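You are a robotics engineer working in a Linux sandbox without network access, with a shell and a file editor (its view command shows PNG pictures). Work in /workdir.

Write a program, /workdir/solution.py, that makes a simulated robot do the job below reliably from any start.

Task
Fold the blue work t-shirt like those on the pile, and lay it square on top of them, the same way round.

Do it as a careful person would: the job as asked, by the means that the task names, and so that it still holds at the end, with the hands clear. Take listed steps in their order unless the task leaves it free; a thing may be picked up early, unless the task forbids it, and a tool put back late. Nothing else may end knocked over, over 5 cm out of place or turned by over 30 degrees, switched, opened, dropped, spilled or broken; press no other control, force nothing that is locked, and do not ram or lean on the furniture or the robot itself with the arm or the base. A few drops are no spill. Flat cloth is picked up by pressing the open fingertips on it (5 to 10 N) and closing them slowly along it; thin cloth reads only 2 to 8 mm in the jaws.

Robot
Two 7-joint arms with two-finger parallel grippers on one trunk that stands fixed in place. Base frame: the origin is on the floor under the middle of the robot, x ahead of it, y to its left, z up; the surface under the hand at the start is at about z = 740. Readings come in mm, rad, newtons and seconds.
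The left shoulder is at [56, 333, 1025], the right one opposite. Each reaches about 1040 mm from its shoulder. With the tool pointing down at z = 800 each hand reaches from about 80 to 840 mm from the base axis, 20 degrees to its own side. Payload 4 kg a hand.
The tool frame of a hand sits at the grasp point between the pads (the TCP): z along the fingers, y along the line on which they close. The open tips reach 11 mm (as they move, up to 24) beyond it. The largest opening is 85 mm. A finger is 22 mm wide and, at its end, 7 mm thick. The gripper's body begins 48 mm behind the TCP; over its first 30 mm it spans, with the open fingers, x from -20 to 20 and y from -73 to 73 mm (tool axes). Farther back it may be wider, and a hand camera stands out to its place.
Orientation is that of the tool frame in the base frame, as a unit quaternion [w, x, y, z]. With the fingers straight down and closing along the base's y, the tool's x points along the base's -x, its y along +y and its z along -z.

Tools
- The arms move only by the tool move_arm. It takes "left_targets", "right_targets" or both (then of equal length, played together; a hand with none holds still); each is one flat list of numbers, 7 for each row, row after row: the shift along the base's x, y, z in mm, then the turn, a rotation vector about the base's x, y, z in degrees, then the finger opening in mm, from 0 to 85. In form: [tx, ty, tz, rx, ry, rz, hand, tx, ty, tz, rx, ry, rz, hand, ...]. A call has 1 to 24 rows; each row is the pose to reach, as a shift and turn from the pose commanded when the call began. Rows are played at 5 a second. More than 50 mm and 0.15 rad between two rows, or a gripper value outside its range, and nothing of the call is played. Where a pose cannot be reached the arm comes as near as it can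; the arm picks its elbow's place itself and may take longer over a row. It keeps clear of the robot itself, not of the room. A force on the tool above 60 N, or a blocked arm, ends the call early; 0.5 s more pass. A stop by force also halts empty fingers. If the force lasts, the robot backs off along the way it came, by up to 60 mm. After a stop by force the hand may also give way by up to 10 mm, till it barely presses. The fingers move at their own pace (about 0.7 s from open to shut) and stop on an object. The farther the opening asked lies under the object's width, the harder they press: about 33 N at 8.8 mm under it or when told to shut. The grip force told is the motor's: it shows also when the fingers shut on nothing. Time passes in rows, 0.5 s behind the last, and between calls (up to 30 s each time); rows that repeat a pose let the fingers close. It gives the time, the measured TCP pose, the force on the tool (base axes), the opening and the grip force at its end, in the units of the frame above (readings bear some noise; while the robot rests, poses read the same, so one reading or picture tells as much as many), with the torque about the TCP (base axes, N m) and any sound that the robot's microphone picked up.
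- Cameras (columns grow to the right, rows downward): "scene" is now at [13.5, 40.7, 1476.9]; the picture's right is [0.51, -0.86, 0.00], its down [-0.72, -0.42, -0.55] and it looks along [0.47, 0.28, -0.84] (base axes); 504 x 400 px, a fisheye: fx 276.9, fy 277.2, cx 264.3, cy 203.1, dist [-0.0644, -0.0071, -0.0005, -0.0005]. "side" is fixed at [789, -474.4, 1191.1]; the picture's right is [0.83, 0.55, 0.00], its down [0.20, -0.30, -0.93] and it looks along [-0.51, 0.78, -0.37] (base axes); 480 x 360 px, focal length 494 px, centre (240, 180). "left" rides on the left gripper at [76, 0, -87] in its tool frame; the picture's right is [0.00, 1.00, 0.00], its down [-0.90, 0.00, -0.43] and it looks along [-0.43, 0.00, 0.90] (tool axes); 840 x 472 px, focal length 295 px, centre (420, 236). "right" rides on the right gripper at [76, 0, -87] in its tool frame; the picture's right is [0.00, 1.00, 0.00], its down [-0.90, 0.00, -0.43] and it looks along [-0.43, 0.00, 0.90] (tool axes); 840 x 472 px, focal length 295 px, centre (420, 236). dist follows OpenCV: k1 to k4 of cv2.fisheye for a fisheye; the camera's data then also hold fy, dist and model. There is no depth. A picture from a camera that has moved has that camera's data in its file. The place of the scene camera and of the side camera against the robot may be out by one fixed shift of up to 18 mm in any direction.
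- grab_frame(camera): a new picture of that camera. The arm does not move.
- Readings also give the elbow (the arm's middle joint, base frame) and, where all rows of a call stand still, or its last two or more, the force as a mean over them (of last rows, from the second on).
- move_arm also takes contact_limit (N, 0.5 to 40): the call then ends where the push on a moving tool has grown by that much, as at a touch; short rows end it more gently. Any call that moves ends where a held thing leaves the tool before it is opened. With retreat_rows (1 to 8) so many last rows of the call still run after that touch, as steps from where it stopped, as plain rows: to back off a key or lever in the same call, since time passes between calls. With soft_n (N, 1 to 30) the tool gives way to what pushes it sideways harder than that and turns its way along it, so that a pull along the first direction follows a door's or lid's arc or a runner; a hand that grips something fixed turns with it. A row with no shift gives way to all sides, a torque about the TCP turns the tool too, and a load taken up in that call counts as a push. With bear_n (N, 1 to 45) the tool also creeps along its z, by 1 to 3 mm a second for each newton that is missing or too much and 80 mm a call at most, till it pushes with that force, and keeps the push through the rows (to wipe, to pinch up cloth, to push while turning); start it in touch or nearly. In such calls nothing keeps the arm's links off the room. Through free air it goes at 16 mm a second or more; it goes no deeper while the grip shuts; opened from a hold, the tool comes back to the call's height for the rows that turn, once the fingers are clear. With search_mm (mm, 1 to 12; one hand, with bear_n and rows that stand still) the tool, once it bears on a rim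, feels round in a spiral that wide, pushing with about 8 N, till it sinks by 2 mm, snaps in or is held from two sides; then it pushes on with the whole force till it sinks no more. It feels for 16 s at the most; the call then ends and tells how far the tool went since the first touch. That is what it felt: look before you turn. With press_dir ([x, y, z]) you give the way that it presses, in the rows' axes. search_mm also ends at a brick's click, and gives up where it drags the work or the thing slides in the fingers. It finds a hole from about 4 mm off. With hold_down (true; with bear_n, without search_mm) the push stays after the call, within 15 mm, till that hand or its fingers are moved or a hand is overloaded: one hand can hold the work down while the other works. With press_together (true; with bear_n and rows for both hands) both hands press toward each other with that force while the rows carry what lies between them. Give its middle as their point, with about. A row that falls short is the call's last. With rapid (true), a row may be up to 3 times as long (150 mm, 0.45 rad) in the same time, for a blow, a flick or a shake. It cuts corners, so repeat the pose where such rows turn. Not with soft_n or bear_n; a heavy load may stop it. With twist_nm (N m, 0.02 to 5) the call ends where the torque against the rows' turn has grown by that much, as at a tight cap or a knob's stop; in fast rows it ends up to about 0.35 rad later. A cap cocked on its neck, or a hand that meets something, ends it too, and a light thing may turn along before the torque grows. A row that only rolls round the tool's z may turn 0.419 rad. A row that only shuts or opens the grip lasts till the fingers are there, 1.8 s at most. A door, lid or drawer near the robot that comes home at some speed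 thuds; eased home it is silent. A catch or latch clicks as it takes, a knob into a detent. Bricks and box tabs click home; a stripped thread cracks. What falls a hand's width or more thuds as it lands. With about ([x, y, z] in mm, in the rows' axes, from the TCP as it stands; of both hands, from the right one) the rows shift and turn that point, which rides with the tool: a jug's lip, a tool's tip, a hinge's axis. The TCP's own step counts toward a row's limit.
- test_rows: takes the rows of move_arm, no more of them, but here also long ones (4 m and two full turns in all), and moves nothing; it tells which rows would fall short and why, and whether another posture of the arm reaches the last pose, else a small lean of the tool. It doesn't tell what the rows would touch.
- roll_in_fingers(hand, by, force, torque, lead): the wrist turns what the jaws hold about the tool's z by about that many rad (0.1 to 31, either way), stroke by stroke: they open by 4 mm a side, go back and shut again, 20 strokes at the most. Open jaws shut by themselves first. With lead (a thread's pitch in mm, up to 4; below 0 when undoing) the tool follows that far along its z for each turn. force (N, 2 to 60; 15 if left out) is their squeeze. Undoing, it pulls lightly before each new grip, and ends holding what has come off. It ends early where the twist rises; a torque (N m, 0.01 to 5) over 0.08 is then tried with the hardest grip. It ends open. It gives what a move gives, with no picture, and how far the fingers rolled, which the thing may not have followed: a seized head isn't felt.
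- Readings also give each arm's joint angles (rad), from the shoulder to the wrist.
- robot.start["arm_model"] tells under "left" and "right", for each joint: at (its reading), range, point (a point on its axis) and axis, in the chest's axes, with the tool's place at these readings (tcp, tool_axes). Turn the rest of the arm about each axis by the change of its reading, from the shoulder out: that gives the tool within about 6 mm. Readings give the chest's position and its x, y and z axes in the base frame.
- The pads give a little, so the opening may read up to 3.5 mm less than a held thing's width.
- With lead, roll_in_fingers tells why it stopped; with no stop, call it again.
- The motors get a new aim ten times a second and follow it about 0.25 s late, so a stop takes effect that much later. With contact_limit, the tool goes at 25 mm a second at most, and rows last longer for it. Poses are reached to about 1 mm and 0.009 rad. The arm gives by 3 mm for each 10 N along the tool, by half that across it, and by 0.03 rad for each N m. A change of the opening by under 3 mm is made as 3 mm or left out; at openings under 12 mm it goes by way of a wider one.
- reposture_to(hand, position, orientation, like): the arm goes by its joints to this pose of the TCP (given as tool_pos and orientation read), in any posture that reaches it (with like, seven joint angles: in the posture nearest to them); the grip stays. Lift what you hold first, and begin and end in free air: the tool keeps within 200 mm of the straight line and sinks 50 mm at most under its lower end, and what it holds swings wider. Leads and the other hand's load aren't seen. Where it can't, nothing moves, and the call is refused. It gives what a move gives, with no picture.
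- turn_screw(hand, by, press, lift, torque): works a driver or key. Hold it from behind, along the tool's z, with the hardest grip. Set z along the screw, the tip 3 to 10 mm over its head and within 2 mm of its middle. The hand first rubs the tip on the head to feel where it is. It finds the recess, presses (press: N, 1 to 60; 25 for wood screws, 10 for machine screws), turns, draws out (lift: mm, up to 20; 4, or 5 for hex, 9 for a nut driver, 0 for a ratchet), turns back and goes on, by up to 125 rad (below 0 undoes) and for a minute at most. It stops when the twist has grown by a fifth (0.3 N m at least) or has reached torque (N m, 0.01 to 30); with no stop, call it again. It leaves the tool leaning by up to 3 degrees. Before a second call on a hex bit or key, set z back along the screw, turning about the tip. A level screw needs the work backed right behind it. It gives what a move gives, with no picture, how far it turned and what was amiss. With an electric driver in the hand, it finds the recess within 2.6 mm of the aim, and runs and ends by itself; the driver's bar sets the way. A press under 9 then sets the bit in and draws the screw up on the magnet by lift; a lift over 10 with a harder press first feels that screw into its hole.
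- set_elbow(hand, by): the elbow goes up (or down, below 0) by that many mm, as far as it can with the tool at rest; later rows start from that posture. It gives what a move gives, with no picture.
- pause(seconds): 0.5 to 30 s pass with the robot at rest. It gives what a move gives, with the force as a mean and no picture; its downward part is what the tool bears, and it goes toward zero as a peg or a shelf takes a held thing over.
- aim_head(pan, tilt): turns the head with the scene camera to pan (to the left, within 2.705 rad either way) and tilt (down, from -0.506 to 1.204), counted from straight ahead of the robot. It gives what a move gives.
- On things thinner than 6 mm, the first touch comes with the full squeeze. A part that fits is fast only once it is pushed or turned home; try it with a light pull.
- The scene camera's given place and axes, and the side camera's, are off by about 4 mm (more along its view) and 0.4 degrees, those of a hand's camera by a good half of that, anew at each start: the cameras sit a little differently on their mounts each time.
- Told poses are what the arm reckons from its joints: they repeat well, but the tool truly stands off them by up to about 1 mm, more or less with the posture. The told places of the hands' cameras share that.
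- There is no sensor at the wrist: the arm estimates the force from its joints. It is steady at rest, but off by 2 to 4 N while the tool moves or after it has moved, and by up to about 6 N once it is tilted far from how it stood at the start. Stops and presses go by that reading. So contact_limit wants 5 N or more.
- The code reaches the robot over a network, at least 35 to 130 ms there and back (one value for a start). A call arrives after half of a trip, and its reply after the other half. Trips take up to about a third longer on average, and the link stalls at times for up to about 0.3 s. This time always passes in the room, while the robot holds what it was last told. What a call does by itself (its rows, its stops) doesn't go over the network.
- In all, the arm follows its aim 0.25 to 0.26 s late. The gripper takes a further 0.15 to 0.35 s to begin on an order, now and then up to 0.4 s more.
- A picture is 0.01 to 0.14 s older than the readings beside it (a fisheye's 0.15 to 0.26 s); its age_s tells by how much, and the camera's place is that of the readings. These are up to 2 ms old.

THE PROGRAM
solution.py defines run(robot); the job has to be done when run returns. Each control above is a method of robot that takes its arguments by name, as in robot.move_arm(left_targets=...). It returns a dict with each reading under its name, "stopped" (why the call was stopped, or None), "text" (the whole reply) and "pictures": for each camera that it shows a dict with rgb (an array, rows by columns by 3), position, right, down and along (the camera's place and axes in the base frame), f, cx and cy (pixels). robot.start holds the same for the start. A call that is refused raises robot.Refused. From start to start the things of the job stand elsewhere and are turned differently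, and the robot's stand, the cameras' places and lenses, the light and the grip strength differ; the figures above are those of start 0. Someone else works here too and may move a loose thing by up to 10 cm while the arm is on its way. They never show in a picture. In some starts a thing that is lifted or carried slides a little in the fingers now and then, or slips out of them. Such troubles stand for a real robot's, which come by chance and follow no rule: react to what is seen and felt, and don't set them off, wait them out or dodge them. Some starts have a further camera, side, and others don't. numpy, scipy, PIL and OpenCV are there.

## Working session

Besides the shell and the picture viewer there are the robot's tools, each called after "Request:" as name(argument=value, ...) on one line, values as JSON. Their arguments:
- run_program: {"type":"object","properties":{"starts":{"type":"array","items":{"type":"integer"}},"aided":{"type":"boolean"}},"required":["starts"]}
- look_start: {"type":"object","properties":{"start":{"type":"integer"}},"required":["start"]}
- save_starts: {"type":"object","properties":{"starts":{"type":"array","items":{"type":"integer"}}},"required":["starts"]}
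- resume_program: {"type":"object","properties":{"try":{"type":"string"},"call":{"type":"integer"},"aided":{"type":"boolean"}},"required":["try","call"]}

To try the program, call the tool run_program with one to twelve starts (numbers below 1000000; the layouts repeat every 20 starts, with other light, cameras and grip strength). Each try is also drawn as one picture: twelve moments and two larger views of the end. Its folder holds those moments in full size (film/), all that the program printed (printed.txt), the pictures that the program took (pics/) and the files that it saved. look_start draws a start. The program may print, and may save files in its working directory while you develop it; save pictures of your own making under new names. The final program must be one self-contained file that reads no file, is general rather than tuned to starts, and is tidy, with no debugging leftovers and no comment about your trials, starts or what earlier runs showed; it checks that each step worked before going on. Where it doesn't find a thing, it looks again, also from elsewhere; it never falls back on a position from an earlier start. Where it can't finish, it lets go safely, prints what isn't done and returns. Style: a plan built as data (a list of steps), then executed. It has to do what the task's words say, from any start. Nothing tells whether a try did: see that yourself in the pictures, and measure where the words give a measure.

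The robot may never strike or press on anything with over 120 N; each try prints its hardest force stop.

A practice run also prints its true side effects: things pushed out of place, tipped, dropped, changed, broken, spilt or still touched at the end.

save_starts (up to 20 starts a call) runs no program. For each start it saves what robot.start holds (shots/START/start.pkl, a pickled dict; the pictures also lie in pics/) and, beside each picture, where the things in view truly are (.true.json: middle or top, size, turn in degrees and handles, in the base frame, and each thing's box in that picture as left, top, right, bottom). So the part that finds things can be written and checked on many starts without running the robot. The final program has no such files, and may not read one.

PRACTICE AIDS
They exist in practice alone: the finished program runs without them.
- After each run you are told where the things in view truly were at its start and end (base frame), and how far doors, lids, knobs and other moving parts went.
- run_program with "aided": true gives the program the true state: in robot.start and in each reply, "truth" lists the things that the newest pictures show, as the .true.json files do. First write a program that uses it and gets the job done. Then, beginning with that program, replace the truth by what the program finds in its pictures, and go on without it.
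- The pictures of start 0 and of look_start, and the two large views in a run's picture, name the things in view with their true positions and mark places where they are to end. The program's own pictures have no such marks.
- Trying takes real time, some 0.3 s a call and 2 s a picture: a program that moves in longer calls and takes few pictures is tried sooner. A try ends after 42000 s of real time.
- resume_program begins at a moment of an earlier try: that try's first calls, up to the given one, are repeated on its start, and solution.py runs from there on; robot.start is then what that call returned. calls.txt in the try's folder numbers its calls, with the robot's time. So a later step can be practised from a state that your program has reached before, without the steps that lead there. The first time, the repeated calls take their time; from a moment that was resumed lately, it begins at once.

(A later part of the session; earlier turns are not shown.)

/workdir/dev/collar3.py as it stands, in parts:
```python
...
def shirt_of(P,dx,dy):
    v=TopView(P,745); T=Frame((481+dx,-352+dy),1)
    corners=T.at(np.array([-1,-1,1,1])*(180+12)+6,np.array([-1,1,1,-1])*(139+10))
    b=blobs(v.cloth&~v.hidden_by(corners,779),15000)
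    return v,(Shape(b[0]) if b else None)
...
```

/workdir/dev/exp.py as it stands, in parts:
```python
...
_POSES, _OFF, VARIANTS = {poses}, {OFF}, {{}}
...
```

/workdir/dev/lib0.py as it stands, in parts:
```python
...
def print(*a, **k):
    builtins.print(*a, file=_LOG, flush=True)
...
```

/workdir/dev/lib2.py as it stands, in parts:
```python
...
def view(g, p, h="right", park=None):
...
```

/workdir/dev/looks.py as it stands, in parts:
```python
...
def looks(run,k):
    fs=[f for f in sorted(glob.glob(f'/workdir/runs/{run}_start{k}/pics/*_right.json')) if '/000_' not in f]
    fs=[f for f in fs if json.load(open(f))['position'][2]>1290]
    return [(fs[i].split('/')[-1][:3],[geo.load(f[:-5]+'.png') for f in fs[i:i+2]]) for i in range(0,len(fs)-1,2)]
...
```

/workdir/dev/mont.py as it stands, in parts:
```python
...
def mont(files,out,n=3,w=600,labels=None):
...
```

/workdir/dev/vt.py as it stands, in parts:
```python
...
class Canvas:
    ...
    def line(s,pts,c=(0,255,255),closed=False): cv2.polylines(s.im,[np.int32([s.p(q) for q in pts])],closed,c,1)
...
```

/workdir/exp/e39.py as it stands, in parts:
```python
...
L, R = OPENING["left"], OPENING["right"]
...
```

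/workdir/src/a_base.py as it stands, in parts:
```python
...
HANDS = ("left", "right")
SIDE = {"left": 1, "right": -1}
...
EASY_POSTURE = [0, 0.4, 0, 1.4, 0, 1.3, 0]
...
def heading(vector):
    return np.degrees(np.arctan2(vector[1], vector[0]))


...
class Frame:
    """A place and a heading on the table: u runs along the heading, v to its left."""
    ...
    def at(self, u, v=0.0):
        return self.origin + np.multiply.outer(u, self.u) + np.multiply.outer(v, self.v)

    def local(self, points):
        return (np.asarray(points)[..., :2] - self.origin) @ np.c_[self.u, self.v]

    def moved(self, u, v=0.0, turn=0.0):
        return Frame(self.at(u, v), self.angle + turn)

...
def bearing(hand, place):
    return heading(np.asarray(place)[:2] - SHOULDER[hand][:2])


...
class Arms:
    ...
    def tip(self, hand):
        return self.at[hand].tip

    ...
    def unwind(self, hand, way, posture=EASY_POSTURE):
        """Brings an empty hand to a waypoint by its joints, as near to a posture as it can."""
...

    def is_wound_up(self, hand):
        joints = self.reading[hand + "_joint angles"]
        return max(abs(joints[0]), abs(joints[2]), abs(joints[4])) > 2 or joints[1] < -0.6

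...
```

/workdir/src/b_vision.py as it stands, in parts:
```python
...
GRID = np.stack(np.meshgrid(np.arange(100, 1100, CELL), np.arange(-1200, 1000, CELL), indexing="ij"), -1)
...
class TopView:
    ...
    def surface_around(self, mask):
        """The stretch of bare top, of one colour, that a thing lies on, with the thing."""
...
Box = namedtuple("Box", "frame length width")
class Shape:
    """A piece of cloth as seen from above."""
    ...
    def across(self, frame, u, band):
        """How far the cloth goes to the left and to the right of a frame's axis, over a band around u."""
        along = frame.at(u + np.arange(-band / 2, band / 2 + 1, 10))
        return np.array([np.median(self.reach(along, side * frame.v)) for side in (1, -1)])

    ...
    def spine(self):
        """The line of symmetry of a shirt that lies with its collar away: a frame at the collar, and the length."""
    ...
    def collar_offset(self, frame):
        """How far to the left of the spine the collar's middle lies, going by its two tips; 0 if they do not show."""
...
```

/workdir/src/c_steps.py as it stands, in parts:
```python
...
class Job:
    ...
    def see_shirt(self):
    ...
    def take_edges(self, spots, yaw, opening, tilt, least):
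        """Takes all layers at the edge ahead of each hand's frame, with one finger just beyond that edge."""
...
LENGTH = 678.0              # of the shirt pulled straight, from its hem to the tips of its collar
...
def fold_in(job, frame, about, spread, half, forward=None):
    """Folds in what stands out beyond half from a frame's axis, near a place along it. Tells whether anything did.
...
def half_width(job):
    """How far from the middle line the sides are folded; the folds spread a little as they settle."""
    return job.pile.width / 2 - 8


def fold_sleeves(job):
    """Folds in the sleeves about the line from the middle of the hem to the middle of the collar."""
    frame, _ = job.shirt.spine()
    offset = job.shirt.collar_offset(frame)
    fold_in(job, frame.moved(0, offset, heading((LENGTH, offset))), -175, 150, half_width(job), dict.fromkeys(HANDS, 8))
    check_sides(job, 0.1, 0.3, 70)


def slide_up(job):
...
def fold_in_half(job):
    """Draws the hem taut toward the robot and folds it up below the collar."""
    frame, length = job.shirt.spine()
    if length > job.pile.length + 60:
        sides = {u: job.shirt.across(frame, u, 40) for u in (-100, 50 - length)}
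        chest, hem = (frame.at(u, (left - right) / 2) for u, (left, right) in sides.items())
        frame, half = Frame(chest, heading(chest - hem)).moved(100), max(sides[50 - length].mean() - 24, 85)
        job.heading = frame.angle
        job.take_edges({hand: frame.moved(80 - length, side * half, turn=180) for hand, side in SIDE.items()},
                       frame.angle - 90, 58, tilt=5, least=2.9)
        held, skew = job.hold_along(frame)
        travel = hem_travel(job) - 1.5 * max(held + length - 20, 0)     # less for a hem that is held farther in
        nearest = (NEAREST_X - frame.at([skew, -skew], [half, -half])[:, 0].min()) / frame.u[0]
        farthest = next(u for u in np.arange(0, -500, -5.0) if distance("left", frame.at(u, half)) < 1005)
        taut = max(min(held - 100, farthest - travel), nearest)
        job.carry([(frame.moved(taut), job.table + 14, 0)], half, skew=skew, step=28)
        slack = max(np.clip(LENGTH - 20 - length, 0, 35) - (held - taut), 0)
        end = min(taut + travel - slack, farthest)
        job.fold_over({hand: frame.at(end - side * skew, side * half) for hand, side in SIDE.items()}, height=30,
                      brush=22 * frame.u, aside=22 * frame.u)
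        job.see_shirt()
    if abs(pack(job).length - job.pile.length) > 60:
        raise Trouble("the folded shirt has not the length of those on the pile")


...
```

```bash
cd /workdir; grep "##" runs/049_start15/log.txt | cut -c1-200 | grep -v "taut\|arch"
```

```text
## case 258 -305 -6 88
  ## look gap [1.4, 0.8] elbow r [19.9, -352.0, 1442.9] J [0.4, -0.1, 0.4, 1.4, 0.0, 1.4, 0.0] l [136.1, 419.0, 1429.1] [-0.8, 0.3, -0.2, 1.3, 0.0, 1.6, 0.7]
  ## down gap [1.0, 0.9] elbow r [225.0, -509.0, 1368.0] J [-0.8, 0.6, 0.1, 2.5, -0.9, 0.5, 0.2] l [279.1, 48.0, 1248.1] [0.9, 1.0, -0.6, 1.3, 0.8, 1.0, -0.1]
## case 235 -330 -3 95
  ## look gap [1.8, 0.2] elbow r [20.0, -333.2, 1444.1] J [-0.1, -0.1, 0.1, 1.4, -0.1, 1.4, 0.2] l [114.1, 455.2, 1423.0] [-1.1, 0.3, -0.6, 1.3, 0.2, 1.6, 0.5]
  ## down gap [1.2, 0.9] elbow r [163.1, -535.9, 1377.1] J [-1.1, 0.6, -0.2, 2.5, -0.4, 0.4, -0.2] l [285.0, 35.0, 1223.9] [0.9, 1.1, -0.8, 1.3, 0.9, 1.1, -0.3]
## case 250 -350 -5 86
  ## look gap [1.3, 1.2] elbow r [30.9, -330.0, 1444.9] J [-0.2, -0.1, 0.1, 1.4, -0.1, 1.4, 0.2] l [100.2, 482.8, 1415.1] [-1.3, 0.4, -0.9, 1.3, 0.3, 1.6, 0.4]
  ## down gap [0.3, 0.9] elbow r [155.1, -539.0, 1377.0] J [-1.1, 0.6, -0.2, 2.5, -0.5, 0.3, -0.2] l [290.1, 24.0, 1200.0] [0.9, 1.2, -0.8, 1.1, 0.9, 1.2, -0.1]
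## case 235 -385 -3 95
  ## look gap [0.4, 0.7] elbow r [39.0, -330.0, 1445.2] J [-0.3, -0.1, 0.1, 1.3, -0.2, 1.4, 0.4] l [141.7, 410.1, 1429.9] [-0.7, 0.3, -0.0, 1.3, 0.0, 1.6, 0.7]
  ## down gap [1.0, 0.8] elbow r [149.0, -525.9, 1386.8] J [-1.1, 0.5, -0.1, 2.5, -0.4, 0.3, -0.2] l [238.0, -2.9, 1211.1] [1.1, 1.1, -0.6, 1.0, 0.7, 1.1, -0.1]
## case 300 -200 0 92
  ## look gap [1.1, 0.9] elbow r [34.9, -338.1, 1445.1] J [0.1, -0.1, -0.2, 1.3, 0.1, 1.4, -0.3] l [123.2, 444.1, 1425.3] [-1.0, 0.3, -0.5, 1.3, 0.1, 1.6, 0.6]
  ## down gap [0.9, 0.3] elbow r [224.9, -180.0, 1382.2] J [0.8, 0.6, 0.4, 2.5, 0.3, 0.2, -2.4] l [310.1, 154.0, 1314.0] [0.6, 0.8, -0.7, 1.9, 1.0, 0.6, -0.3]
## case 285 -230 3 88
  ## look gap [0.8, 0.4] elbow r [26.0, -342.0, 1443.9] J [0.2, -0.1, 0.0, 1.4, 0.1, 1.4, -0.2] l [100.8, 484.2, 1413.9] [-1.3, 0.4, -0.9, 1.3, 0.3, 1.6, 0.4]
  ## down gap [1.1, 1.6] elbow r [236.9, -502.2, 1365.1] J [-0.7, 0.6, -0.3, 2.5, -0.6, 0.3, -0.3] l [319.9, 103.2, 1265.0] [0.7, 1.0, -0.8, 1.6, 0.9, 1.0, -0.4]
## case 300 -300 0 88
  ## look gap [0.4, 0.7] elbow r [19.2, -332.0, 1443.9] J [-0.1, -0.1, 0.0, 1.4, -0.0, 1.4, 0.1] l [95.9, 499.2, 1408.9] [-1.3, 0.4, -1.0, 1.3, 0.4, 1.6, 0.4]
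  ## down gap [1.0, 0.4] elbow r [216.0, -484.0, 1384.0] J [-0.8, 0.6, -0.3, 2.5, -0.4, 0.2, -0.6] l [323.0, 66.0, 1220.0] [0.8, 1.1, -0.8, 1.3, 0.9, 1.1, -0.2]
## case 245 -10 -5 86
  ## look gap [0.6, 1.0] elbow r [143.9, -301.1, 1436.0] J [0.4, 0.2, -0.6, 1.1, 0.5, 1.6, -0.9] l [145.0, 409.8, 1429.1] [-0.7, 0.3, -0.0, 1.3, 0.0, 1.6, 0.7]
  ## down gap [0.4, 1.0] elbow r [175.0, -151.2, 1388.0] J [1.0, 0.5, 0.0, 2.4, 0.3, 0.2, -3.0] l [224.1, 177.1, 1381.0] [0.8, 0.6, -0.3, 2.3, 0.8, 0.3, -0.1]
## case 235 -45 -3 95
  ## look gap [0.8, 0.7] elbow r [99.9, -301.0, 1443.0] J [0.7, 0.1, 0.0, 1.2, 0.3, 1.5, -0.7] l [123.0, 436.0, 1426.8] [-1.0, 0.3, -0.4, 1.3, 0.1, 1.6, 0.6]
  ## down gap [1.0, 1.2] elbow r [155.0, -148.1, 1392.0] J [1.1, 0.5, 0.2, 2.5, 0.1, 0.2, -2.7] l [258.9, 181.8, 1364.9] [0.7, 0.6, -0.5, 2.3, 1.0, 0.5, -0.4]
## case 300 -20 0 90
  ## look gap [1.1, 1.3] elbow r [113.9, -286.1, 1440.2] J [0.8, 0.2, -0.0, 1.1, 0.3, 1.5, -0.7] l [106.0, 468.0, 1420.1] [-1.2, 0.4, -0.8, 1.3, 0.2, 1.6, 0.5]
  ## down gap [0.7, 1.6] elbow r [198.0, -157.2, 1383.0] J [0.9, 0.6, 0.2, 2.3, -0.1, 0.2, -2.2] l [302.7, 226.8, 1353.1] [0.4, 0.7, -0.6, 2.2, 1.1, 0.5, -0.3]
## case 320 -170 0 90
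  ## look gap [1.3, 1.5] elbow r [48.0, -345.0, 1445.1] J [0.6, -0.0, 0.2, 1.3, 0.2, 1.4, -0.4] l [100.1, 482.0, 1414.9] [-1.3, 0.4, -0.9, 1.3, 0.3, 1.6, 0.4]
  ## down gap [0.8, 1.5] elbow r [231.1, -206.8, 1389.0] J [0.7, 0.5, 0.3, 2.5, -0.2, 0.1, -1.7] l [342.0, 163.0, 1289.0] [0.6, 0.9, -0.8, 1.8, 1.0, 0.8, -0.3]
## case 320 140 4 90
  ## look gap [0.5, 0.4] elbow r [182.0, -181.0, 1399.0] J [0.9, 0.5, -0.2, 0.7, 0.5, 1.7, -0.9] l [102.0, 478.0, 1416.0] [-1.2, 0.4, -0.9, 1.3, 0.3, 1.6, 0.4]
  ## down gap [0.8, 0.6] elbow r [208.8, -101.1, 1343.8] J [1.0, 0.7, 0.0, 1.9, 0.1, 0.5, -2.6] l [276.0, 299.9, 1384.8] [0.2, 0.6, -0.4, 2.5, 1.3, 0.3, -0.2]
```

```bash
cd /workdir; python3 - <<'EOF'
import re
p='src/c_steps.py'; s=open(p).read()
s=s.replace('''    offset = job.shirt.collar_offset(frame)
    fold_in(job, frame.moved(0, offset, heading((LENGTH, offset))), -175, 150, half_width(job), dict.fromkeys(HANDS, 8))
''','''    offset = job.shirt.collar_offset(frame)
    frame = frame.moved(0, offset, heading((LENGTH, offset)))
    fold_in(job, frame, -175, 150, half_width(job), dict.fromkeys(HANDS, 8))
    fold_in(job, frame, -115, 150, half_width(job) - 4)     # takes in a shoulder that has not come along
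''')
s=s.replace('''        job.heading = frame.angle
        job.take_edges({hand: frame.moved(80 - length''','''        job.heading = frame.angle
        job.arms.straighten("right")
        job.take_edges({hand: frame.moved(80 - length''')
open(p,'w').write(s)
p='src/a_base.py'; s=open(p).read()
s=s.replace('''    def is_wound_up(self, hand):''','''    def straighten(self, hand):
        """Takes the twist out of an arm that stands in free air, so that its elbow keeps to its own side."""
        with suppress(Trouble):
            self.unwind(hand, self.at[hand], [-SIDE[hand] * np.radians(bearing(hand, self.tip(hand)))] + EASY_POSTURE[1:])

    def is_wound_up(self, hand):''')
open(p,'w').write(s)
EOF
cat > exp/e50.py <<'EOF'
def say(job, tag):
    r = job.arms.reading
    print("  ##", tag, "elbow r", r["right_elbow"], "J", np.round(r["right_joint angles"], 2).tolist(), "l", r["left_elbow"], np.array(r["left_joint angles"]))
def survey(job):
    arms = job.arms; dx, dy = _OFF[18]
    say(job, "resumed")
    job.table, job.pile_top = 741.0, 778.0
    job.pile = Box(Frame((481 + dx, -351 + dy), 0.5), 357.0, 275.0); job.pile_heading = 0.5
    job.near, job.far, job.left, job.right = 299 + dx, 990 + dx, 460 + dy, -203 + dy
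    job.middle, job.open_x = (job.left + job.right) / 2, job.near + 400
    job.see_shirt()
    say(job, "looked")
    job.room = Shape(job.view.surface_around(job.shirt.mask)).depth
    st, pr = arms.straighten, arms.press
    def straighten(h): st(h); say(job, "straight")
    def press(*a): say(job, "down"); pr(*a)
    arms.straighten, arms.press = straighten, press
EXP = {18: [fold_in_half]}
EOF
python3 dev/exp.py exp/e50.py; ls shots | head -30
```

```text
[18]
0
1
10
100
101
102
104
11
115
119
12
13
14
15
16
17
18
19
2
3
4
5
6
60
62
63
64
65
68
7
```

Request:
resume_program(try="048_start218", call=114, aided=true)

```text
start 218: the program ran to its end; ended at 304 s after 22 calls; force stops 0; side effects: none; picture: runs/050_start218/film.png
truly, at the start (base frame, mm): blue work t-shirt middle [492.0, -369.0, 777.0], its own corners (two of the hem, then the upper outer ends) [[400.0, -423.0, 742.0], [481.0, -337.0, 742.0], [385.0, -269.0, 741.0], [452.0, -432.0, 741.0]], the middle of its top edge [584.0, -253.0, 742.0], 14% lying open; pot brush middle [634.0, 105.0, 802.0], turned -90.0 degrees; folded blue t-shirt middle [381.0, -752.0, 769.0], turned -89.0 degrees; folded blue t-shirt middle [398.0, -747.0, 749.0], turned -91.0 degrees; brush pot middle [536.0, 95.0, 765.0], turned -90.0 degrees; brush block middle [634.0, 105.0, 753.0], turned -90.0 degrees; brush pot leaflet middle [791.0, 122.0, 873.0], turned -90.0 degrees; pot strainer middle [520.0, 191.0, 760.0], turned -90.0 degrees; dust lid middle [608.0, 187.0, 750.0], turned -90.0 degrees; red towel middle [382.0, 197.0, 767.0], its own corners [[353.0, 218.0, 745.0], [309.0, 95.0, 745.0], [459.0, 153.0, 768.0], [477.0, 315.0, 741.0]], 25% lying open; pot funnel middle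 [520.0, 273.0, 762.0], turned -90.0 degrees; steel tray middle [347.0, 187.0, 752.0], turned -90.0 degrees
truly, at the end (base frame, mm): blue work t-shirt middle [694.0, -363.0, 755.0], its own corners (two of the hem, then the upper outer ends) [[843.0, -402.0, 747.0], [876.0, -376.0, 744.0], [732.0, -292.0, 755.0], [696.0, -417.0, 751.0]], the middle of its top edge [846.0, -399.0, 742.0], 24% lying open
```

```bash
cd /workdir; cut -c1-260 runs/050_start218/log.txt
```

```text
variant 18 None
step: setup
  ## resumed elbow r [34.8, -233.0, 1434.0] J [-1.41, -0.23, -1.04, 1.36, -0.35, 1.43, 0.3] l [158.0, 394.8, 1428.8] [-0.5, 0.3, 0.2, 1.3, -0.0, 1.6, 0.8]
1 [see_shirt.take_pictures] real 2 t 259.4  | l [390, 606, 1100] lean 0 F [1.9, -0.6, 0.4] w 34.1 g 0.1 | r [355, -331, 1200] lean 7 F [2.2, -0.1, -1.2] w 85.2 g 0.1 J [-1.9, 0.2, -2.2, 1.4, 0.2, 1.7, -0.2]
2 [take_pictures.unwind] real 6 t 265.4  | r [354, -332, 1200] lean 6 F [0.5, -0.5, -1.2] w 85.2 g 0.1
4 [see_shirt.take_pictures] real 8 t 266.9  | r [476, -332, 1237] lean 28 F [0.1, -0.7, -1.2] w 84.7 g 0.1
     truth {'centre': [577, -349, 750], 'top_z': 783, 'own_corners': [[231, -309, 765], [241, -256, 757], [727, -289, 762], [725, -418, 751]], 'neck': [875, -387, 742]} 0.4 pic 5
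  ## looked elbow r [19.0, -327.9, 1444.0] J [-0.17, -0.09, -0.13, 1.39, -0.04, 1.36, 0.04] l [155.9, 394.0, 1428.9] [-0.5, 0.3, 0.2, 1.3, -0.1, 1.6, 0.7]
step: fold_in_half
6 [straighten.unwind] real 10 t 268.4  | r [476, -332, 1237] lean 28 F [0.2, -0.7, -1.2] w 85.2 g 0.1
  ## straight elbow r [18.0, -328.1, 1443.2] J [-0.17, -0.1, -0.13, 1.39, -0.04, 1.36, 0.04] l [155.9, 394.0, 1428.9] [-0.5, 0.3, 0.2, 1.3, -0.1, 1.6, 0.7]
7 [take_edges.set_down] real 15 t 274.2  | l [270, -202, 861] lean 10 F [0.6, -0.6, 1.4] w 58.8 g 0.0 | r [256, -372, 860] lean 9 F [1.2, -0.2, -0.5] w 56.9 g 0.0
10 [take_edges.set_down] real 27 t 276.8  | l [270, -203, 750] lean 5 F [2.1, -0.9, -0.1] w 58.8 g 0.1 | r [257, -372, 755] lean 29 F [0.9, -0.8, 0.1] w 57.1 g 0.0
  ## down elbow r [157.9, -582.0, 1347.0] J [-1.18, 0.7, -0.42, 2.46, -0.36, 0.36, -0.41] l [248.0, 49.0, 1275.1] [1.0, 0.9, -0.4, 1.4, 0.6, 0.9, 0.1]
11 [take_edges.set_down] real 52 t 278.0  | l [271, -202, 742] lean 5 F [1.8, 0.1, 1.4] w 58.8 g 0.5 | r [256, -373, 748] lean 29 F [1.2, -1.1, -0.3] w 57.1 g 0.6
12 [fold_in_half.take_edges] real 168 t 281.9  | l [271, -203, 745] lean 5 F [2.0, 1.2, 7.7] w 4.8 g 24.7 | r [257, -372, 750] lean 28 F [4.0, -1.9, 8.1] w 4.8 g 25.0
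13 [fold_in_half.carry] real 228 t 283.5  | l [243, -198, 751] lean 15 F [1.8, -0.5, 1.4] w 4.3 g 25.6 | r [229, -369, 753] lean 22 F [3.0, -1.0, -0.8] w 4.3 g 25.0
14 [fold_in_half.fold_over] real 385 t 289.3  | l [811, -277, 789] lean 54 F [3.0, -0.6, 3.0] w 4.3 g 24.5 | r [779, -446, 787] lean 6 F [0.6, -1.6, -2.0] w 4.3 g 24.8
15 [fold_in_half.fold_over] real 421 t 290.3  | l [828, -282, 773] lean 60 F [4.0, -0.6, 4.1] w 4.3 g 24.9 | r [794, -448, 769] lean 9 F [0.3, -1.4, -0.1] w 4.3 g 24.9
16 [fold_over.release] real 464 t 291.7  | l [828, -280, 770] lean 60 F [3.2, -0.9, 3.1] w 34.3 g 0.1 | r [794, -448, 769] lean 9 F [0.7, -1.4, -0.5] w 34.3 g 0.0
17 [fold_over.release] real 541 t 294.4  | l [850, -283, 890] lean 65 F [2.7, 0.1, 2.9] w 34.3 g 0.1 | r [817, -451, 888] lean 16 F [1.4, 0.4, -1.7] w 34.3 g 0.1
18 [see_shirt.take_pictures] real 549 t 299.8  | l [438, 396, 1063] lean 1 F [1.4, -0.1, 0.2] w 34.3 g 0.0 | r [412, -360, 1140] lean 2 F [2.0, -0.2, -1.5] w 73.2 g 0.1
19 [see_shirt.take_pictures] real 552 t 302.2  | l [389, 606, 1097] lean 0 F [0.5, -0.5, 0.5] w 34.3 g 0.1 | r [354, -332, 1197] lean 6 F [1.3, -1.2, -1.5] w 83.3 g 0.0
21 [see_shirt.take_pictures] real 553 t 303.6  | r [475, -332, 1234] lean 28 F [0.4, -1.5, -1.5] w 83.3 g 0.0
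     truth {'centre': [694, -363, 755], 'top_z': 796, 'own_corners': [[843, -402, 747], [876, -376, 744], [732, -292, 755], [696, -417, 751]], 'neck': [846, -399, 742]} 0.2 pic 22
step: end
done
```

View /workdir/runs/050_start218/film.png

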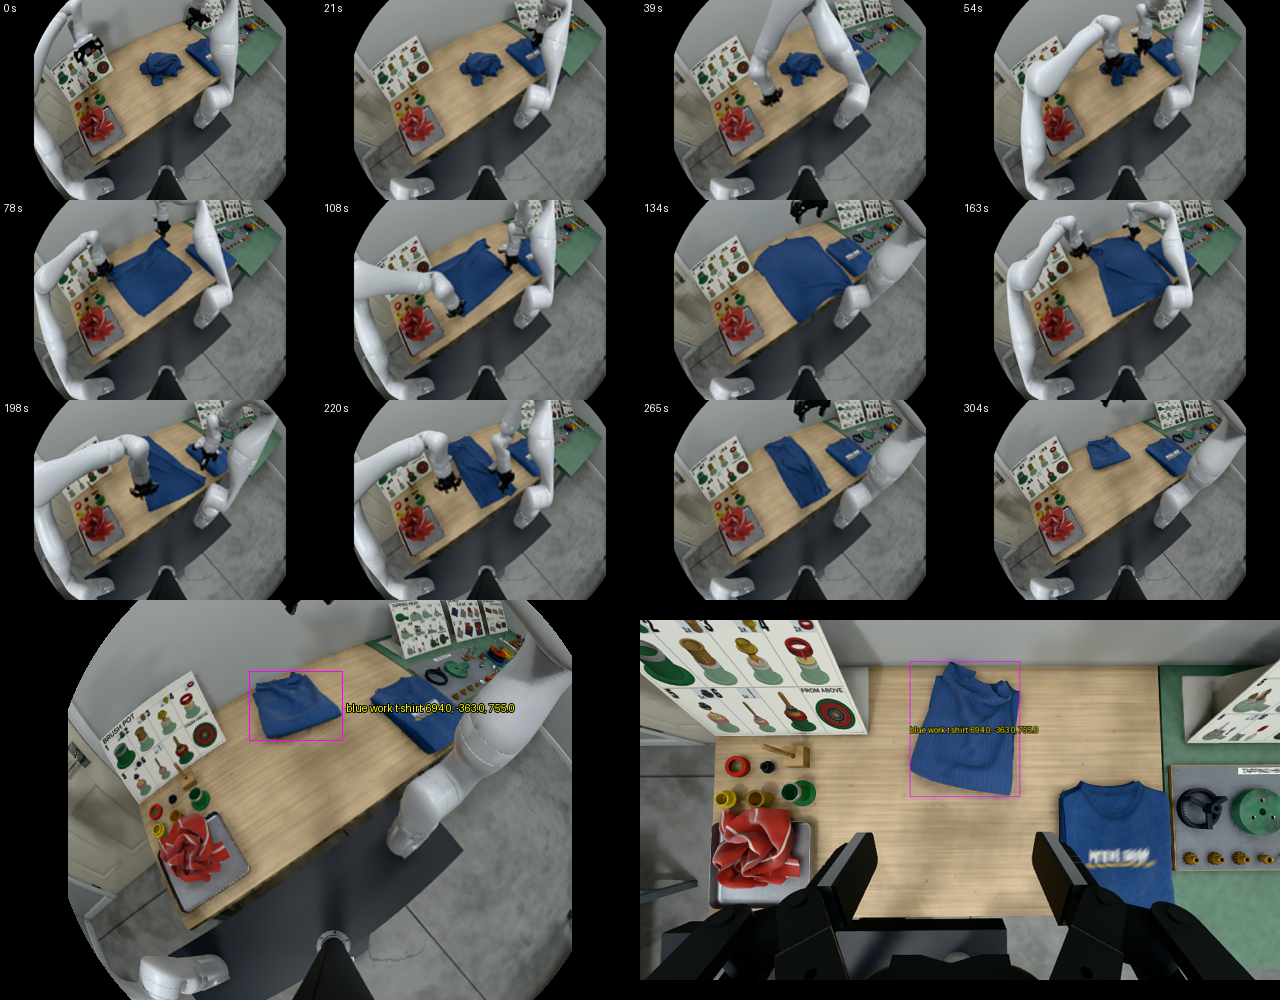

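```bash
cd /workdir; cat > exp/e51.py <<'EOF'
def say(job, tag):
    r = job.arms.reading
    print("  ##", tag, "elbow r", r["right_elbow"], "J", np.round(r["right_joint angles"], 2).tolist(), "l", r["left_elbow"], np.array(r["left_joint angles"]))
def survey(job):
    say(job, "resumed")
    job.arms.straighten("right")
    say(job, "straight")
EXP = {18: []}
EOF
python3 dev/exp.py exp/e51.py
```

```text
[18]
```

Request:
resume_program(try="048_start218", call=114, aided=true)

```text
start 218: the program ran to its end; ended at 260 s after 1 calls; force stops 0; side effects: none; picture: runs/051_start218/film.png
truly, at the start (base frame, mm): blue work t-shirt middle [492.0, -369.0, 777.0], its own corners (two of the hem, then the upper outer ends) [[400.0, -423.0, 742.0], [481.0, -337.0, 742.0], [385.0, -269.0, 741.0], [452.0, -432.0, 741.0]], the middle of its top edge [584.0, -253.0, 742.0], 14% lying open; pot brush middle [634.0, 105.0, 802.0], turned -90.0 degrees; folded blue t-shirt middle [381.0, -752.0, 769.0], turned -89.0 degrees; folded blue t-shirt middle [398.0, -747.0, 749.0], turned -91.0 degrees; brush pot middle [536.0, 95.0, 765.0], turned -90.0 degrees; brush block middle [634.0, 105.0, 753.0], turned -90.0 degrees; brush pot leaflet middle [791.0, 122.0, 873.0], turned -90.0 degrees; pot strainer middle [520.0, 191.0, 760.0], turned -90.0 degrees; dust lid middle [608.0, 187.0, 750.0], turned -90.0 degrees; red towel middle [382.0, 197.0, 767.0], its own corners [[353.0, 218.0, 745.0], [309.0, 95.0, 745.0], [459.0, 153.0, 768.0], [477.0, 315.0, 741.0]], 25% lying open; pot funnel middle [520.0, 273.0, 762.0], turned -90.0 degrees; steel tray middle [347.0, 187.0, 752.0], turned -90.0 degrees
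truly, at the end (base frame, mm): blue work t-shirt middle [577.0, -349.0, 750.0], its own corners (two of the hem, then the upper outer ends) [[231.0, -309.0, 765.0], [241.0, -256.0, 757.0], [727.0, -289.0, 762.0], [725.0, -418.0, 751.0]], the middle of its top edge [875.0, -387.0, 742.0], 45% lying open
```

```bash
cd /workdir; cut -c1-260 runs/051_start218/log.txt
```

```text
variant 18 None
step: setup
  ## resumed elbow r [34.8, -233.0, 1434.0] J [-1.41, -0.23, -1.04, 1.36, -0.35, 1.43, 0.3] l [158.0, 394.8, 1428.8] [-0.5, 0.3, 0.2, 1.3, -0.0, 1.6, 0.8]
1 [straighten.unwind] real 3 t 260.4  | r [475, -318, 1236] lean 28 F [0.3, -2.0, 0.9] w 84.7 g 0.0
  ## straight elbow r [19.2, -324.8, 1444.1] J [-0.25, -0.09, -0.24, 1.39, -0.03, 1.36, 0.0] l [158.0, 394.8, 1428.8] [-0.5, 0.3, 0.2, 1.3, -0.0, 1.6, 0.8]
step: end
done
```

```bash
cd /workdir; cat src/a_base.py src/b_vision.py src/c_steps.py > solution.py; cat dev/cs.py; cat dev/vt.py; cat dev/looks.py
```

```text
# edges about the collar's axis after the sleeve folds and before the half fold
exec(open('/workdir/dev/collar3.py').read().split("if __name__=='__main__':\n  ims")[0])
from multiprocessing import Pool
def one(a):
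    r,k=a.split('_'); k=int(k); dx,dy=OFF[k%20]; L=looks(r,k); out=a; S=[]
    for i in range(5,len(L)):
        try: v,s=shirt_of(L[i][1],dx,dy); f,l=s.spine()
        except Exception: break
        if l<420 and S: break
        if s.across(f,-130,60).sum()<380: S.append((i,s,f,l))
    for i,s,f,l in (S[0],S[-1]):
        o=s.collar_offset(f); c=f.moved(0,o)
        out+=f' | #{i} len {l:.0f} off {o:+.0f} '+' '.join('%d/%d'%tuple(s.across(c,u,40)) for u in (-70,-130,-200))
    out+=' | widths '+' '.join('%d'%s.across(f,-u*l,40).sum() for u in (.1,.25,.4,.53,.7,.9))
    return out
with Pool(6) as p:
    for o in p.imap(one,sys.argv[1:]): print(o,flush=True)
import sys,glob,json; sys.path.insert(0,'/workdir/dev')
import geo; from mont import mont
import os
src=''.join(open('/workdir/src/'+f).read() for f in ('a_base.py','b_vision.py','c_steps.py') if os.path.exists('/workdir/src/'+f))
exec(compile(src,'src','exec'))
OFF = {0:(0,0),1:(0,-400),2:(-50,-150),3:(0,-100),4:(-100,-100),5:(-100,-100),6:(-50,-450),7:(-50,-350),8:(0,0),9:(-100,-100),10:(0,-300),11:(0,0),12:(0,-100),13:(0,0),14:(-100,-100),15:(50,-550),16:(-100,-100),17:(0,0),18:(-100,-400),19:(-100,-450)}
def pics(run,k): return [geo.load(f) for f in sorted(glob.glob(f'/workdir/runs/{run}_start{k}/pics/*_right.png')) if '/000_' not in f]
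class Canvas:
    def __init__(s,rgb,x0,x1,y0,y1,res=1.0,gamma=0.8):
        xs=np.arange(x1,x0,-res);ys=np.arange(y1,y0,-res);X,Y=np.meshgrid(xs,ys,indexing='ij')
        o=cv2.remap(np.float32(rgb),np.float32((Y-GRID[0,0,1])/CELL),np.float32((X-GRID[0,0,0])/CELL),cv2.INTER_LINEAR)
        s.im=np.ascontiguousarray(np.clip(255*(np.maximum(o,0)/255)**gamma,0,255).astype(np.uint8)[:,:,::-1]);s.a=(x1,y1,res)
    def p(s,q): return (int(round((s.a[1]-q[1])/s.a[2])),int(round((s.a[0]-q[0])/s.a[2])))
    def dot(s,q,c=(0,0,255),r=4): cv2.circle(s.im,s.p(q),r,c,-1)
    def line(s,pts,c=(0,255,255),closed=False): cv2.polylines(s.im,[np.int32([s.p(q) for q in pts])],closed,c,1)
    def mask(s,m,c=(0,255,0)):
        for k in cv2.findContours(np.uint8(m),cv2.RETR_LIST,cv2.CHAIN_APPROX_NONE)[0]: s.line(GRID[k[:,0,1],k[:,0,0]],c,True)
# usage: looks.py RUN cols width start[:from[:to]]...   mosaics of each look, in the T frame
exec(open('/workdir/dev/vt.py').read())
def looks(run,k):
    fs=[f for f in sorted(glob.glob(f'/workdir/runs/{run}_start{k}/pics/*_right.json')) if '/000_' not in f]
    fs=[f for f in fs if json.load(open(f))['position'][2]>1290]
    return [(fs[i].split('/')[-1][:3],[geo.load(f[:-5]+'.png') for f in fs[i:i+2]]) for i in range(0,len(fs)-1,2)]
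if __name__=='__main__':
    run,n,w=sys.argv[1],int(sys.argv[2]),int(sys.argv[3]); ims=[];lab=[]
    for a in sys.argv[4:]:
        a=[int(x) for x in a.split(':')]; k=a[0]; dx,dy=OFF[k%20]
        for name,P in looks(run,k)[(a[1] if len(a)>1 else 4):(a[2] if len(a)>2 else None)]:
            pile=P[0]['position'][1]-dy<-100 and OFF[k%20][1]>-560 and abs(P[0]['position'][1]-70)>5
            y=P[0]['position'][1]-dy if pile else 85
            v=TopView(P,795 if pile else 745); c=Canvas(v.rgb,220+dx,1010+dx,y-400+dy,y+400+dy,1.0,0.7)
            ims.append(geo.grid(c.im[:,:,::-1],220,1010,y-400,y+400,1.0)); lab.append(f'{k}:{name}')
        while len(ims)%n and os.environ.get('PAD'): ims.append(ims[-1]*0); lab.append('')
    mont(ims,'/workdir/v/m.png',n,w,lab)
```

```bash
cd /workdir; cat > dev/second.py <<'EOF'
# where a second pass over the shoulders would grip
exec(open('/workdir/dev/collar3.py').read().split("if __name__=='__main__':\n  ims")[0])
from multiprocessing import Pool
def one(a):
    r,k=a.split('_'); k=int(k); dx,dy=OFF[k%20]; L=looks(r,k); prev=None
    for i in range(4,len(L)):
        try: v,s=shirt_of(L[i][1],dx,dy); f,l=s.spine()
        except Exception: continue
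        if i>5 and s.across(f,-130,60).sum()<380 and prev is not None: break
        prev=(s,f)
    else: return a,None
    s0,f0=prev; o=s0.collar_offset(f0); fr=f0.moved(0,o,heading((LENGTH,o)))
    places=GRID[s.depth>22]; u,w=fr.local(places).T; half=274/2-8-4
    c=Canvas(v.rgb,420+dx,1010+dx,fr.origin[1]-300,fr.origin[1]+300,1.0,0.7); c.line([fr.at(0),fr.at(-500)])
    out=a+f' off {o:+.0f}'; act=False
    for hand,side in SIDE.items():
        b=np.argmax(side*w-(u+115)**2/150); ex=side*w[b]+22-half
        out+=f' | {hand} u {u[b]:.0f} edge {side*w[b]+22:.0f} ex {ex:.0f}'
        if ex>20:
            act=True; c.dot(places[b]); c.dot(fr.at(u[b],w[b]-side*max(2*(ex-28),ex+15)),(0,255,0))
    return out+(' ACT' if act else ''), (c.im if act else None)
ims=[];lab=[]
with Pool(8) as p:
    for o,im in p.imap(one,sys.argv[1:]):
        print(o,flush=True)
        if im is not None: ims.append(im); lab.append(o.split()[0])
if ims: mont(ims,'/workdir/v/m.png',4,400,lab)
EOF
python3 dev/second.py $(ls -d runs/04[5678]_start* | sed 's#runs/##; s/_start/_/') 2>&1 | tail -60
```

```text
045_164 off +2 | left u -111 edge 124 ex -1 | right u -130 edge 124 ex -1
045_167 off +8 | left u -129 edge 160 ex 35 | right u -114 edge 118 ex -7 ACT
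045_173 off +20 | left u -103 edge 135 ex 10 | right u -113 edge 120 ex -5
045_174 off -18 | left u -111 edge 128 ex 3 | right u -106 edge 124 ex -1
045_175 off +14 | left u -114 edge 143 ex 18 | right u -116 edge 131 ex 6
045_179 off +6 | left u -104 edge 133 ex 8 | right u -113 edge 121 ex -4
046_18
047_180 off +4 | left u -118 edge 127 ex 2 | right u -112 edge 119 ex -6
047_182 off +6 | left u -114 edge 114 ex -11 | right u -115 edge 124 ex -1
047_187 off +10 | left u -106 edge 116 ex -9 | right u -117 edge 122 ex -3
047_191 off +0 | left u -104 edge 128 ex 3 | right u -112 edge 124 ex -1
047_194 off -6 | left u -112 edge 123 ex -2 | right u -119 edge 113 ex -12
047_195 off -10 | left u -117 edge 106 ex -19 | right u -113 edge 132 ex 7
048_201 off +18 | left u -101 edge 116 ex -9 | right u -113 edge 128 ex 3
048_203 off +16 | left u -117 edge 125 ex 0 | right u -114 edge 127 ex 2
048_205 off +22 | left u -94 edge 167 ex 42 | right u -119 edge 117 ex -8 ACT
048_206 off +16 | left u -118 edge 120 ex -5 | right u -112 edge 124 ex -1
048_208 off -2 | left u -115 edge 130 ex 5 | right u -115 edge 124 ex -1
048_209 off +8 | left u -98 edge 122 ex -3 | right u -115 edge 147 ex 22 ACT
048_210 off -12 | left u -116 edge 126 ex 1 | right u -115 edge 114 ex -11
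048_212 off +0 | left u -115 edge 131 ex 6 | right u -114 edge 121 ex -4
048_213 off -6 | left u -107 edge 120 ex -5 | right u -127 edge 128 ex 3
048_216 off -6 | left u -112 edge 127 ex 2 | right u -104 edge 122 ex -3
048_217 off -6 | left u -115 edge 127 ex 2 | right u -111 edge 121 ex -4
048_218 off +0 | left u -109 edge 130 ex 5 | right u -117 edge 111 ex -14
```

View /workdir/v/m.png

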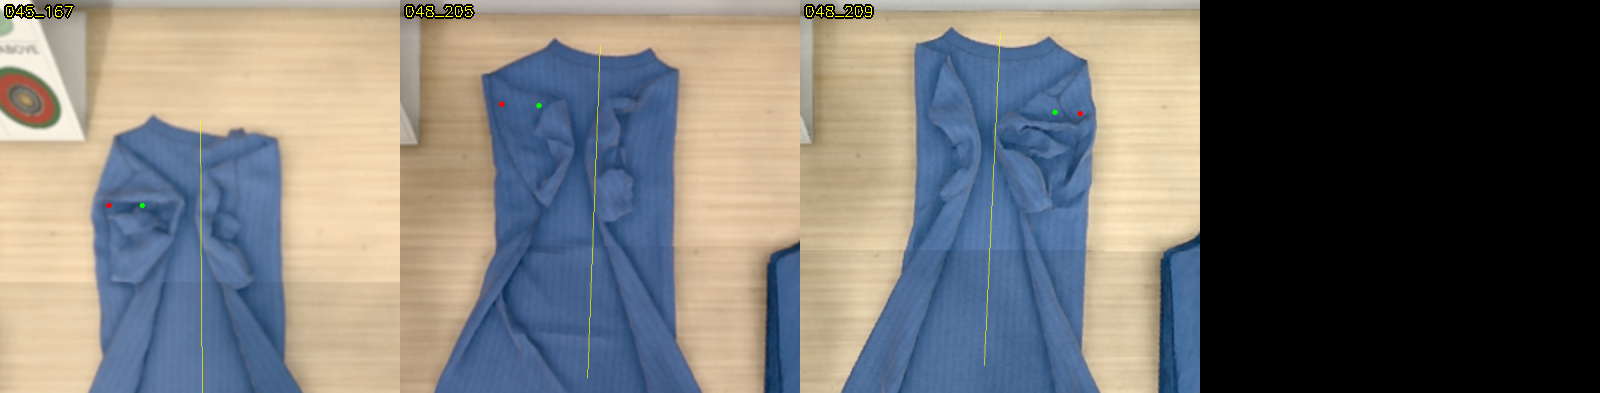

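```bash
cd /workdir; python3 - <<'EOF'
p='src/c_steps.py'; s=open(p).read()
s=s.replace('''    frame = frame.moved(0, offset, heading((LENGTH, offset)))
    fold_in(job, frame, -175, 150, half_width(job), dict.fromkeys(HANDS, 8))
    fold_in(job, frame, -115, 150, half_width(job) - 4)     # takes in a shoulder that has not come along
''','''    frame, half = frame.moved(0, offset, heading((LENGTH, offset))), half_width(job)
    fold_in(job, frame, -175, 150, half, dict.fromkeys(HANDS, 8))
    if job.shirt.across(frame, -115, 40).min() > half - 25:     # the line still runs down the middle
        fold_in(job, frame, -115, 150, half)                    # a shoulder may not have come along
''')
open(p,'w').write(s)
EOF
cat src/a_base.py src/b_vision.py src/c_steps.py > solution.py; python3 dev/dry.py 5 18 19 15 0 2>/dev/null | grep -v "^step"; cmp solution.py <(cat src/a_base.py src/b_vision.py src/c_steps.py) && echo clean; C=4 W=450 python3 dev/place.py 048_205 048_208 048_212 048_216 048_217 048_210 048_201 048_206 048_209 048_213 048_203
```

```text
layout 5
    landing   [960.   8.] -4 660
    stand fold_sleeves left
    reach fold_lower_sides right 261 301 [ 259. -255.  772.]
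    close draw_in_seams  108
    reach fold_in_half right 259 300 [ 233. -159.  773.]
    close fold_in_half  130
    close lay_on_pile  124
done
   t 266
done
layout 18
    landing   [960.  13.] -3 660
    stand fold_sleeves left
    reach fold_in_half right 260 300 [ 233. -465.  774.]
    pile bring_pile_near  [ 481. -214.]
    close lay_on_pile  129
    pile put_pile_back  [ 481. -343.]
done
   t 325
done
layout 19
    landing   [930.  17.] -3 630
    stand fold_sleeves left
    reach fold_in_half right 261 303 [ 233. -514.  773.]
    lean turn_round left 29
    pile bring_pile_near  [ 481. -164.]
    close lay_on_pile  129
    pile put_pile_back  [ 481. -343.]
done
   t 330
done
layout 15
    lean open_by_sleeves left 33
    landing   [819. 154.] 0 519
    lean draw_in_seams left 28
    stand fold_in_half left
    lean turn_round left 30
    pile bring_pile_near  [481. -63.]
    lean lay_on_pile left 53
    pile put_pile_back  [ 481. -294.]
done
   t 341
done
layout 0
    landing   [820. 125.] 0 520
    close fold_in_half  127
    close lay_on_pile  124
    close check_pile  128
done
   t 264
done
clean
048_205 pile 362x274 +1.9 end 374x291 | beyond: far +7 near +8 left +26 right -6 | near edge r/l +4/+10 | bar [ 6. 31.] +3.6 
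048_208 pile 358x276 +1.1 end 378x300 | beyond: far +11 near +10 left +6 right +17 | near edge r/l +10/+2 | bar [15.  1.] +1.5 
048_212 pile 357x275 +1.1 end 363x270 | beyond: far +12 near -4 left -4 right +14 | near edge r/l -4/-4 | bar [11. -4.] -8.1 
048_216 pile 362x276 +2.3 end 367x267 | beyond: far +3 near +0 left -3 right +6 | near edge r/l +2/-6 | bar [ 7. -3.] +2.5 
048_217 pile 359x274 +0.8 end 355x265 | beyond: far +2 near -4 left +0 right -4 | near edge r/l -4/-4 | bar [10. -5.] -1.2 
048_210 pile 357x273 +1.9 end 357x265 | beyond: far +6 near -4 left +0 right -3 | near edge r/l -4/-4 | bar [  8. -16.] +1.1 
048_201 pile 355x272 +3.1 end 357x271 | beyond: far -2 near +1 left -2 right +14 | near edge r/l -2/-2 | bar [  1. -28.] +1.1 
048_206 pile 357x270 +3.6 end 368x274 | beyond: far +7 near +2 left +5 right +17 | near edge r/l +2/+2 | bar [ 12. -18.] -2.3 
048_209 pile 362x276 +1.9 end 353x281 | beyond: far -2 near -3 left +2 right +5 | near edge r/l -2/-8 | bar [  2. -19.] -1.6 
048_213 pile 355x272 +1.1 end 354x279 | beyond: far +3 near -4 left +4 right +9 | near edge r/l -4/-3 | bar [  8. -11.] -0.6 
048_203 pile 356x274 +1.1 end 370x279 | beyond: far +6 near +10 left -2 right +15 | near edge r/l +10/-1 | bar [ 9. -2.] -1.1 
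```

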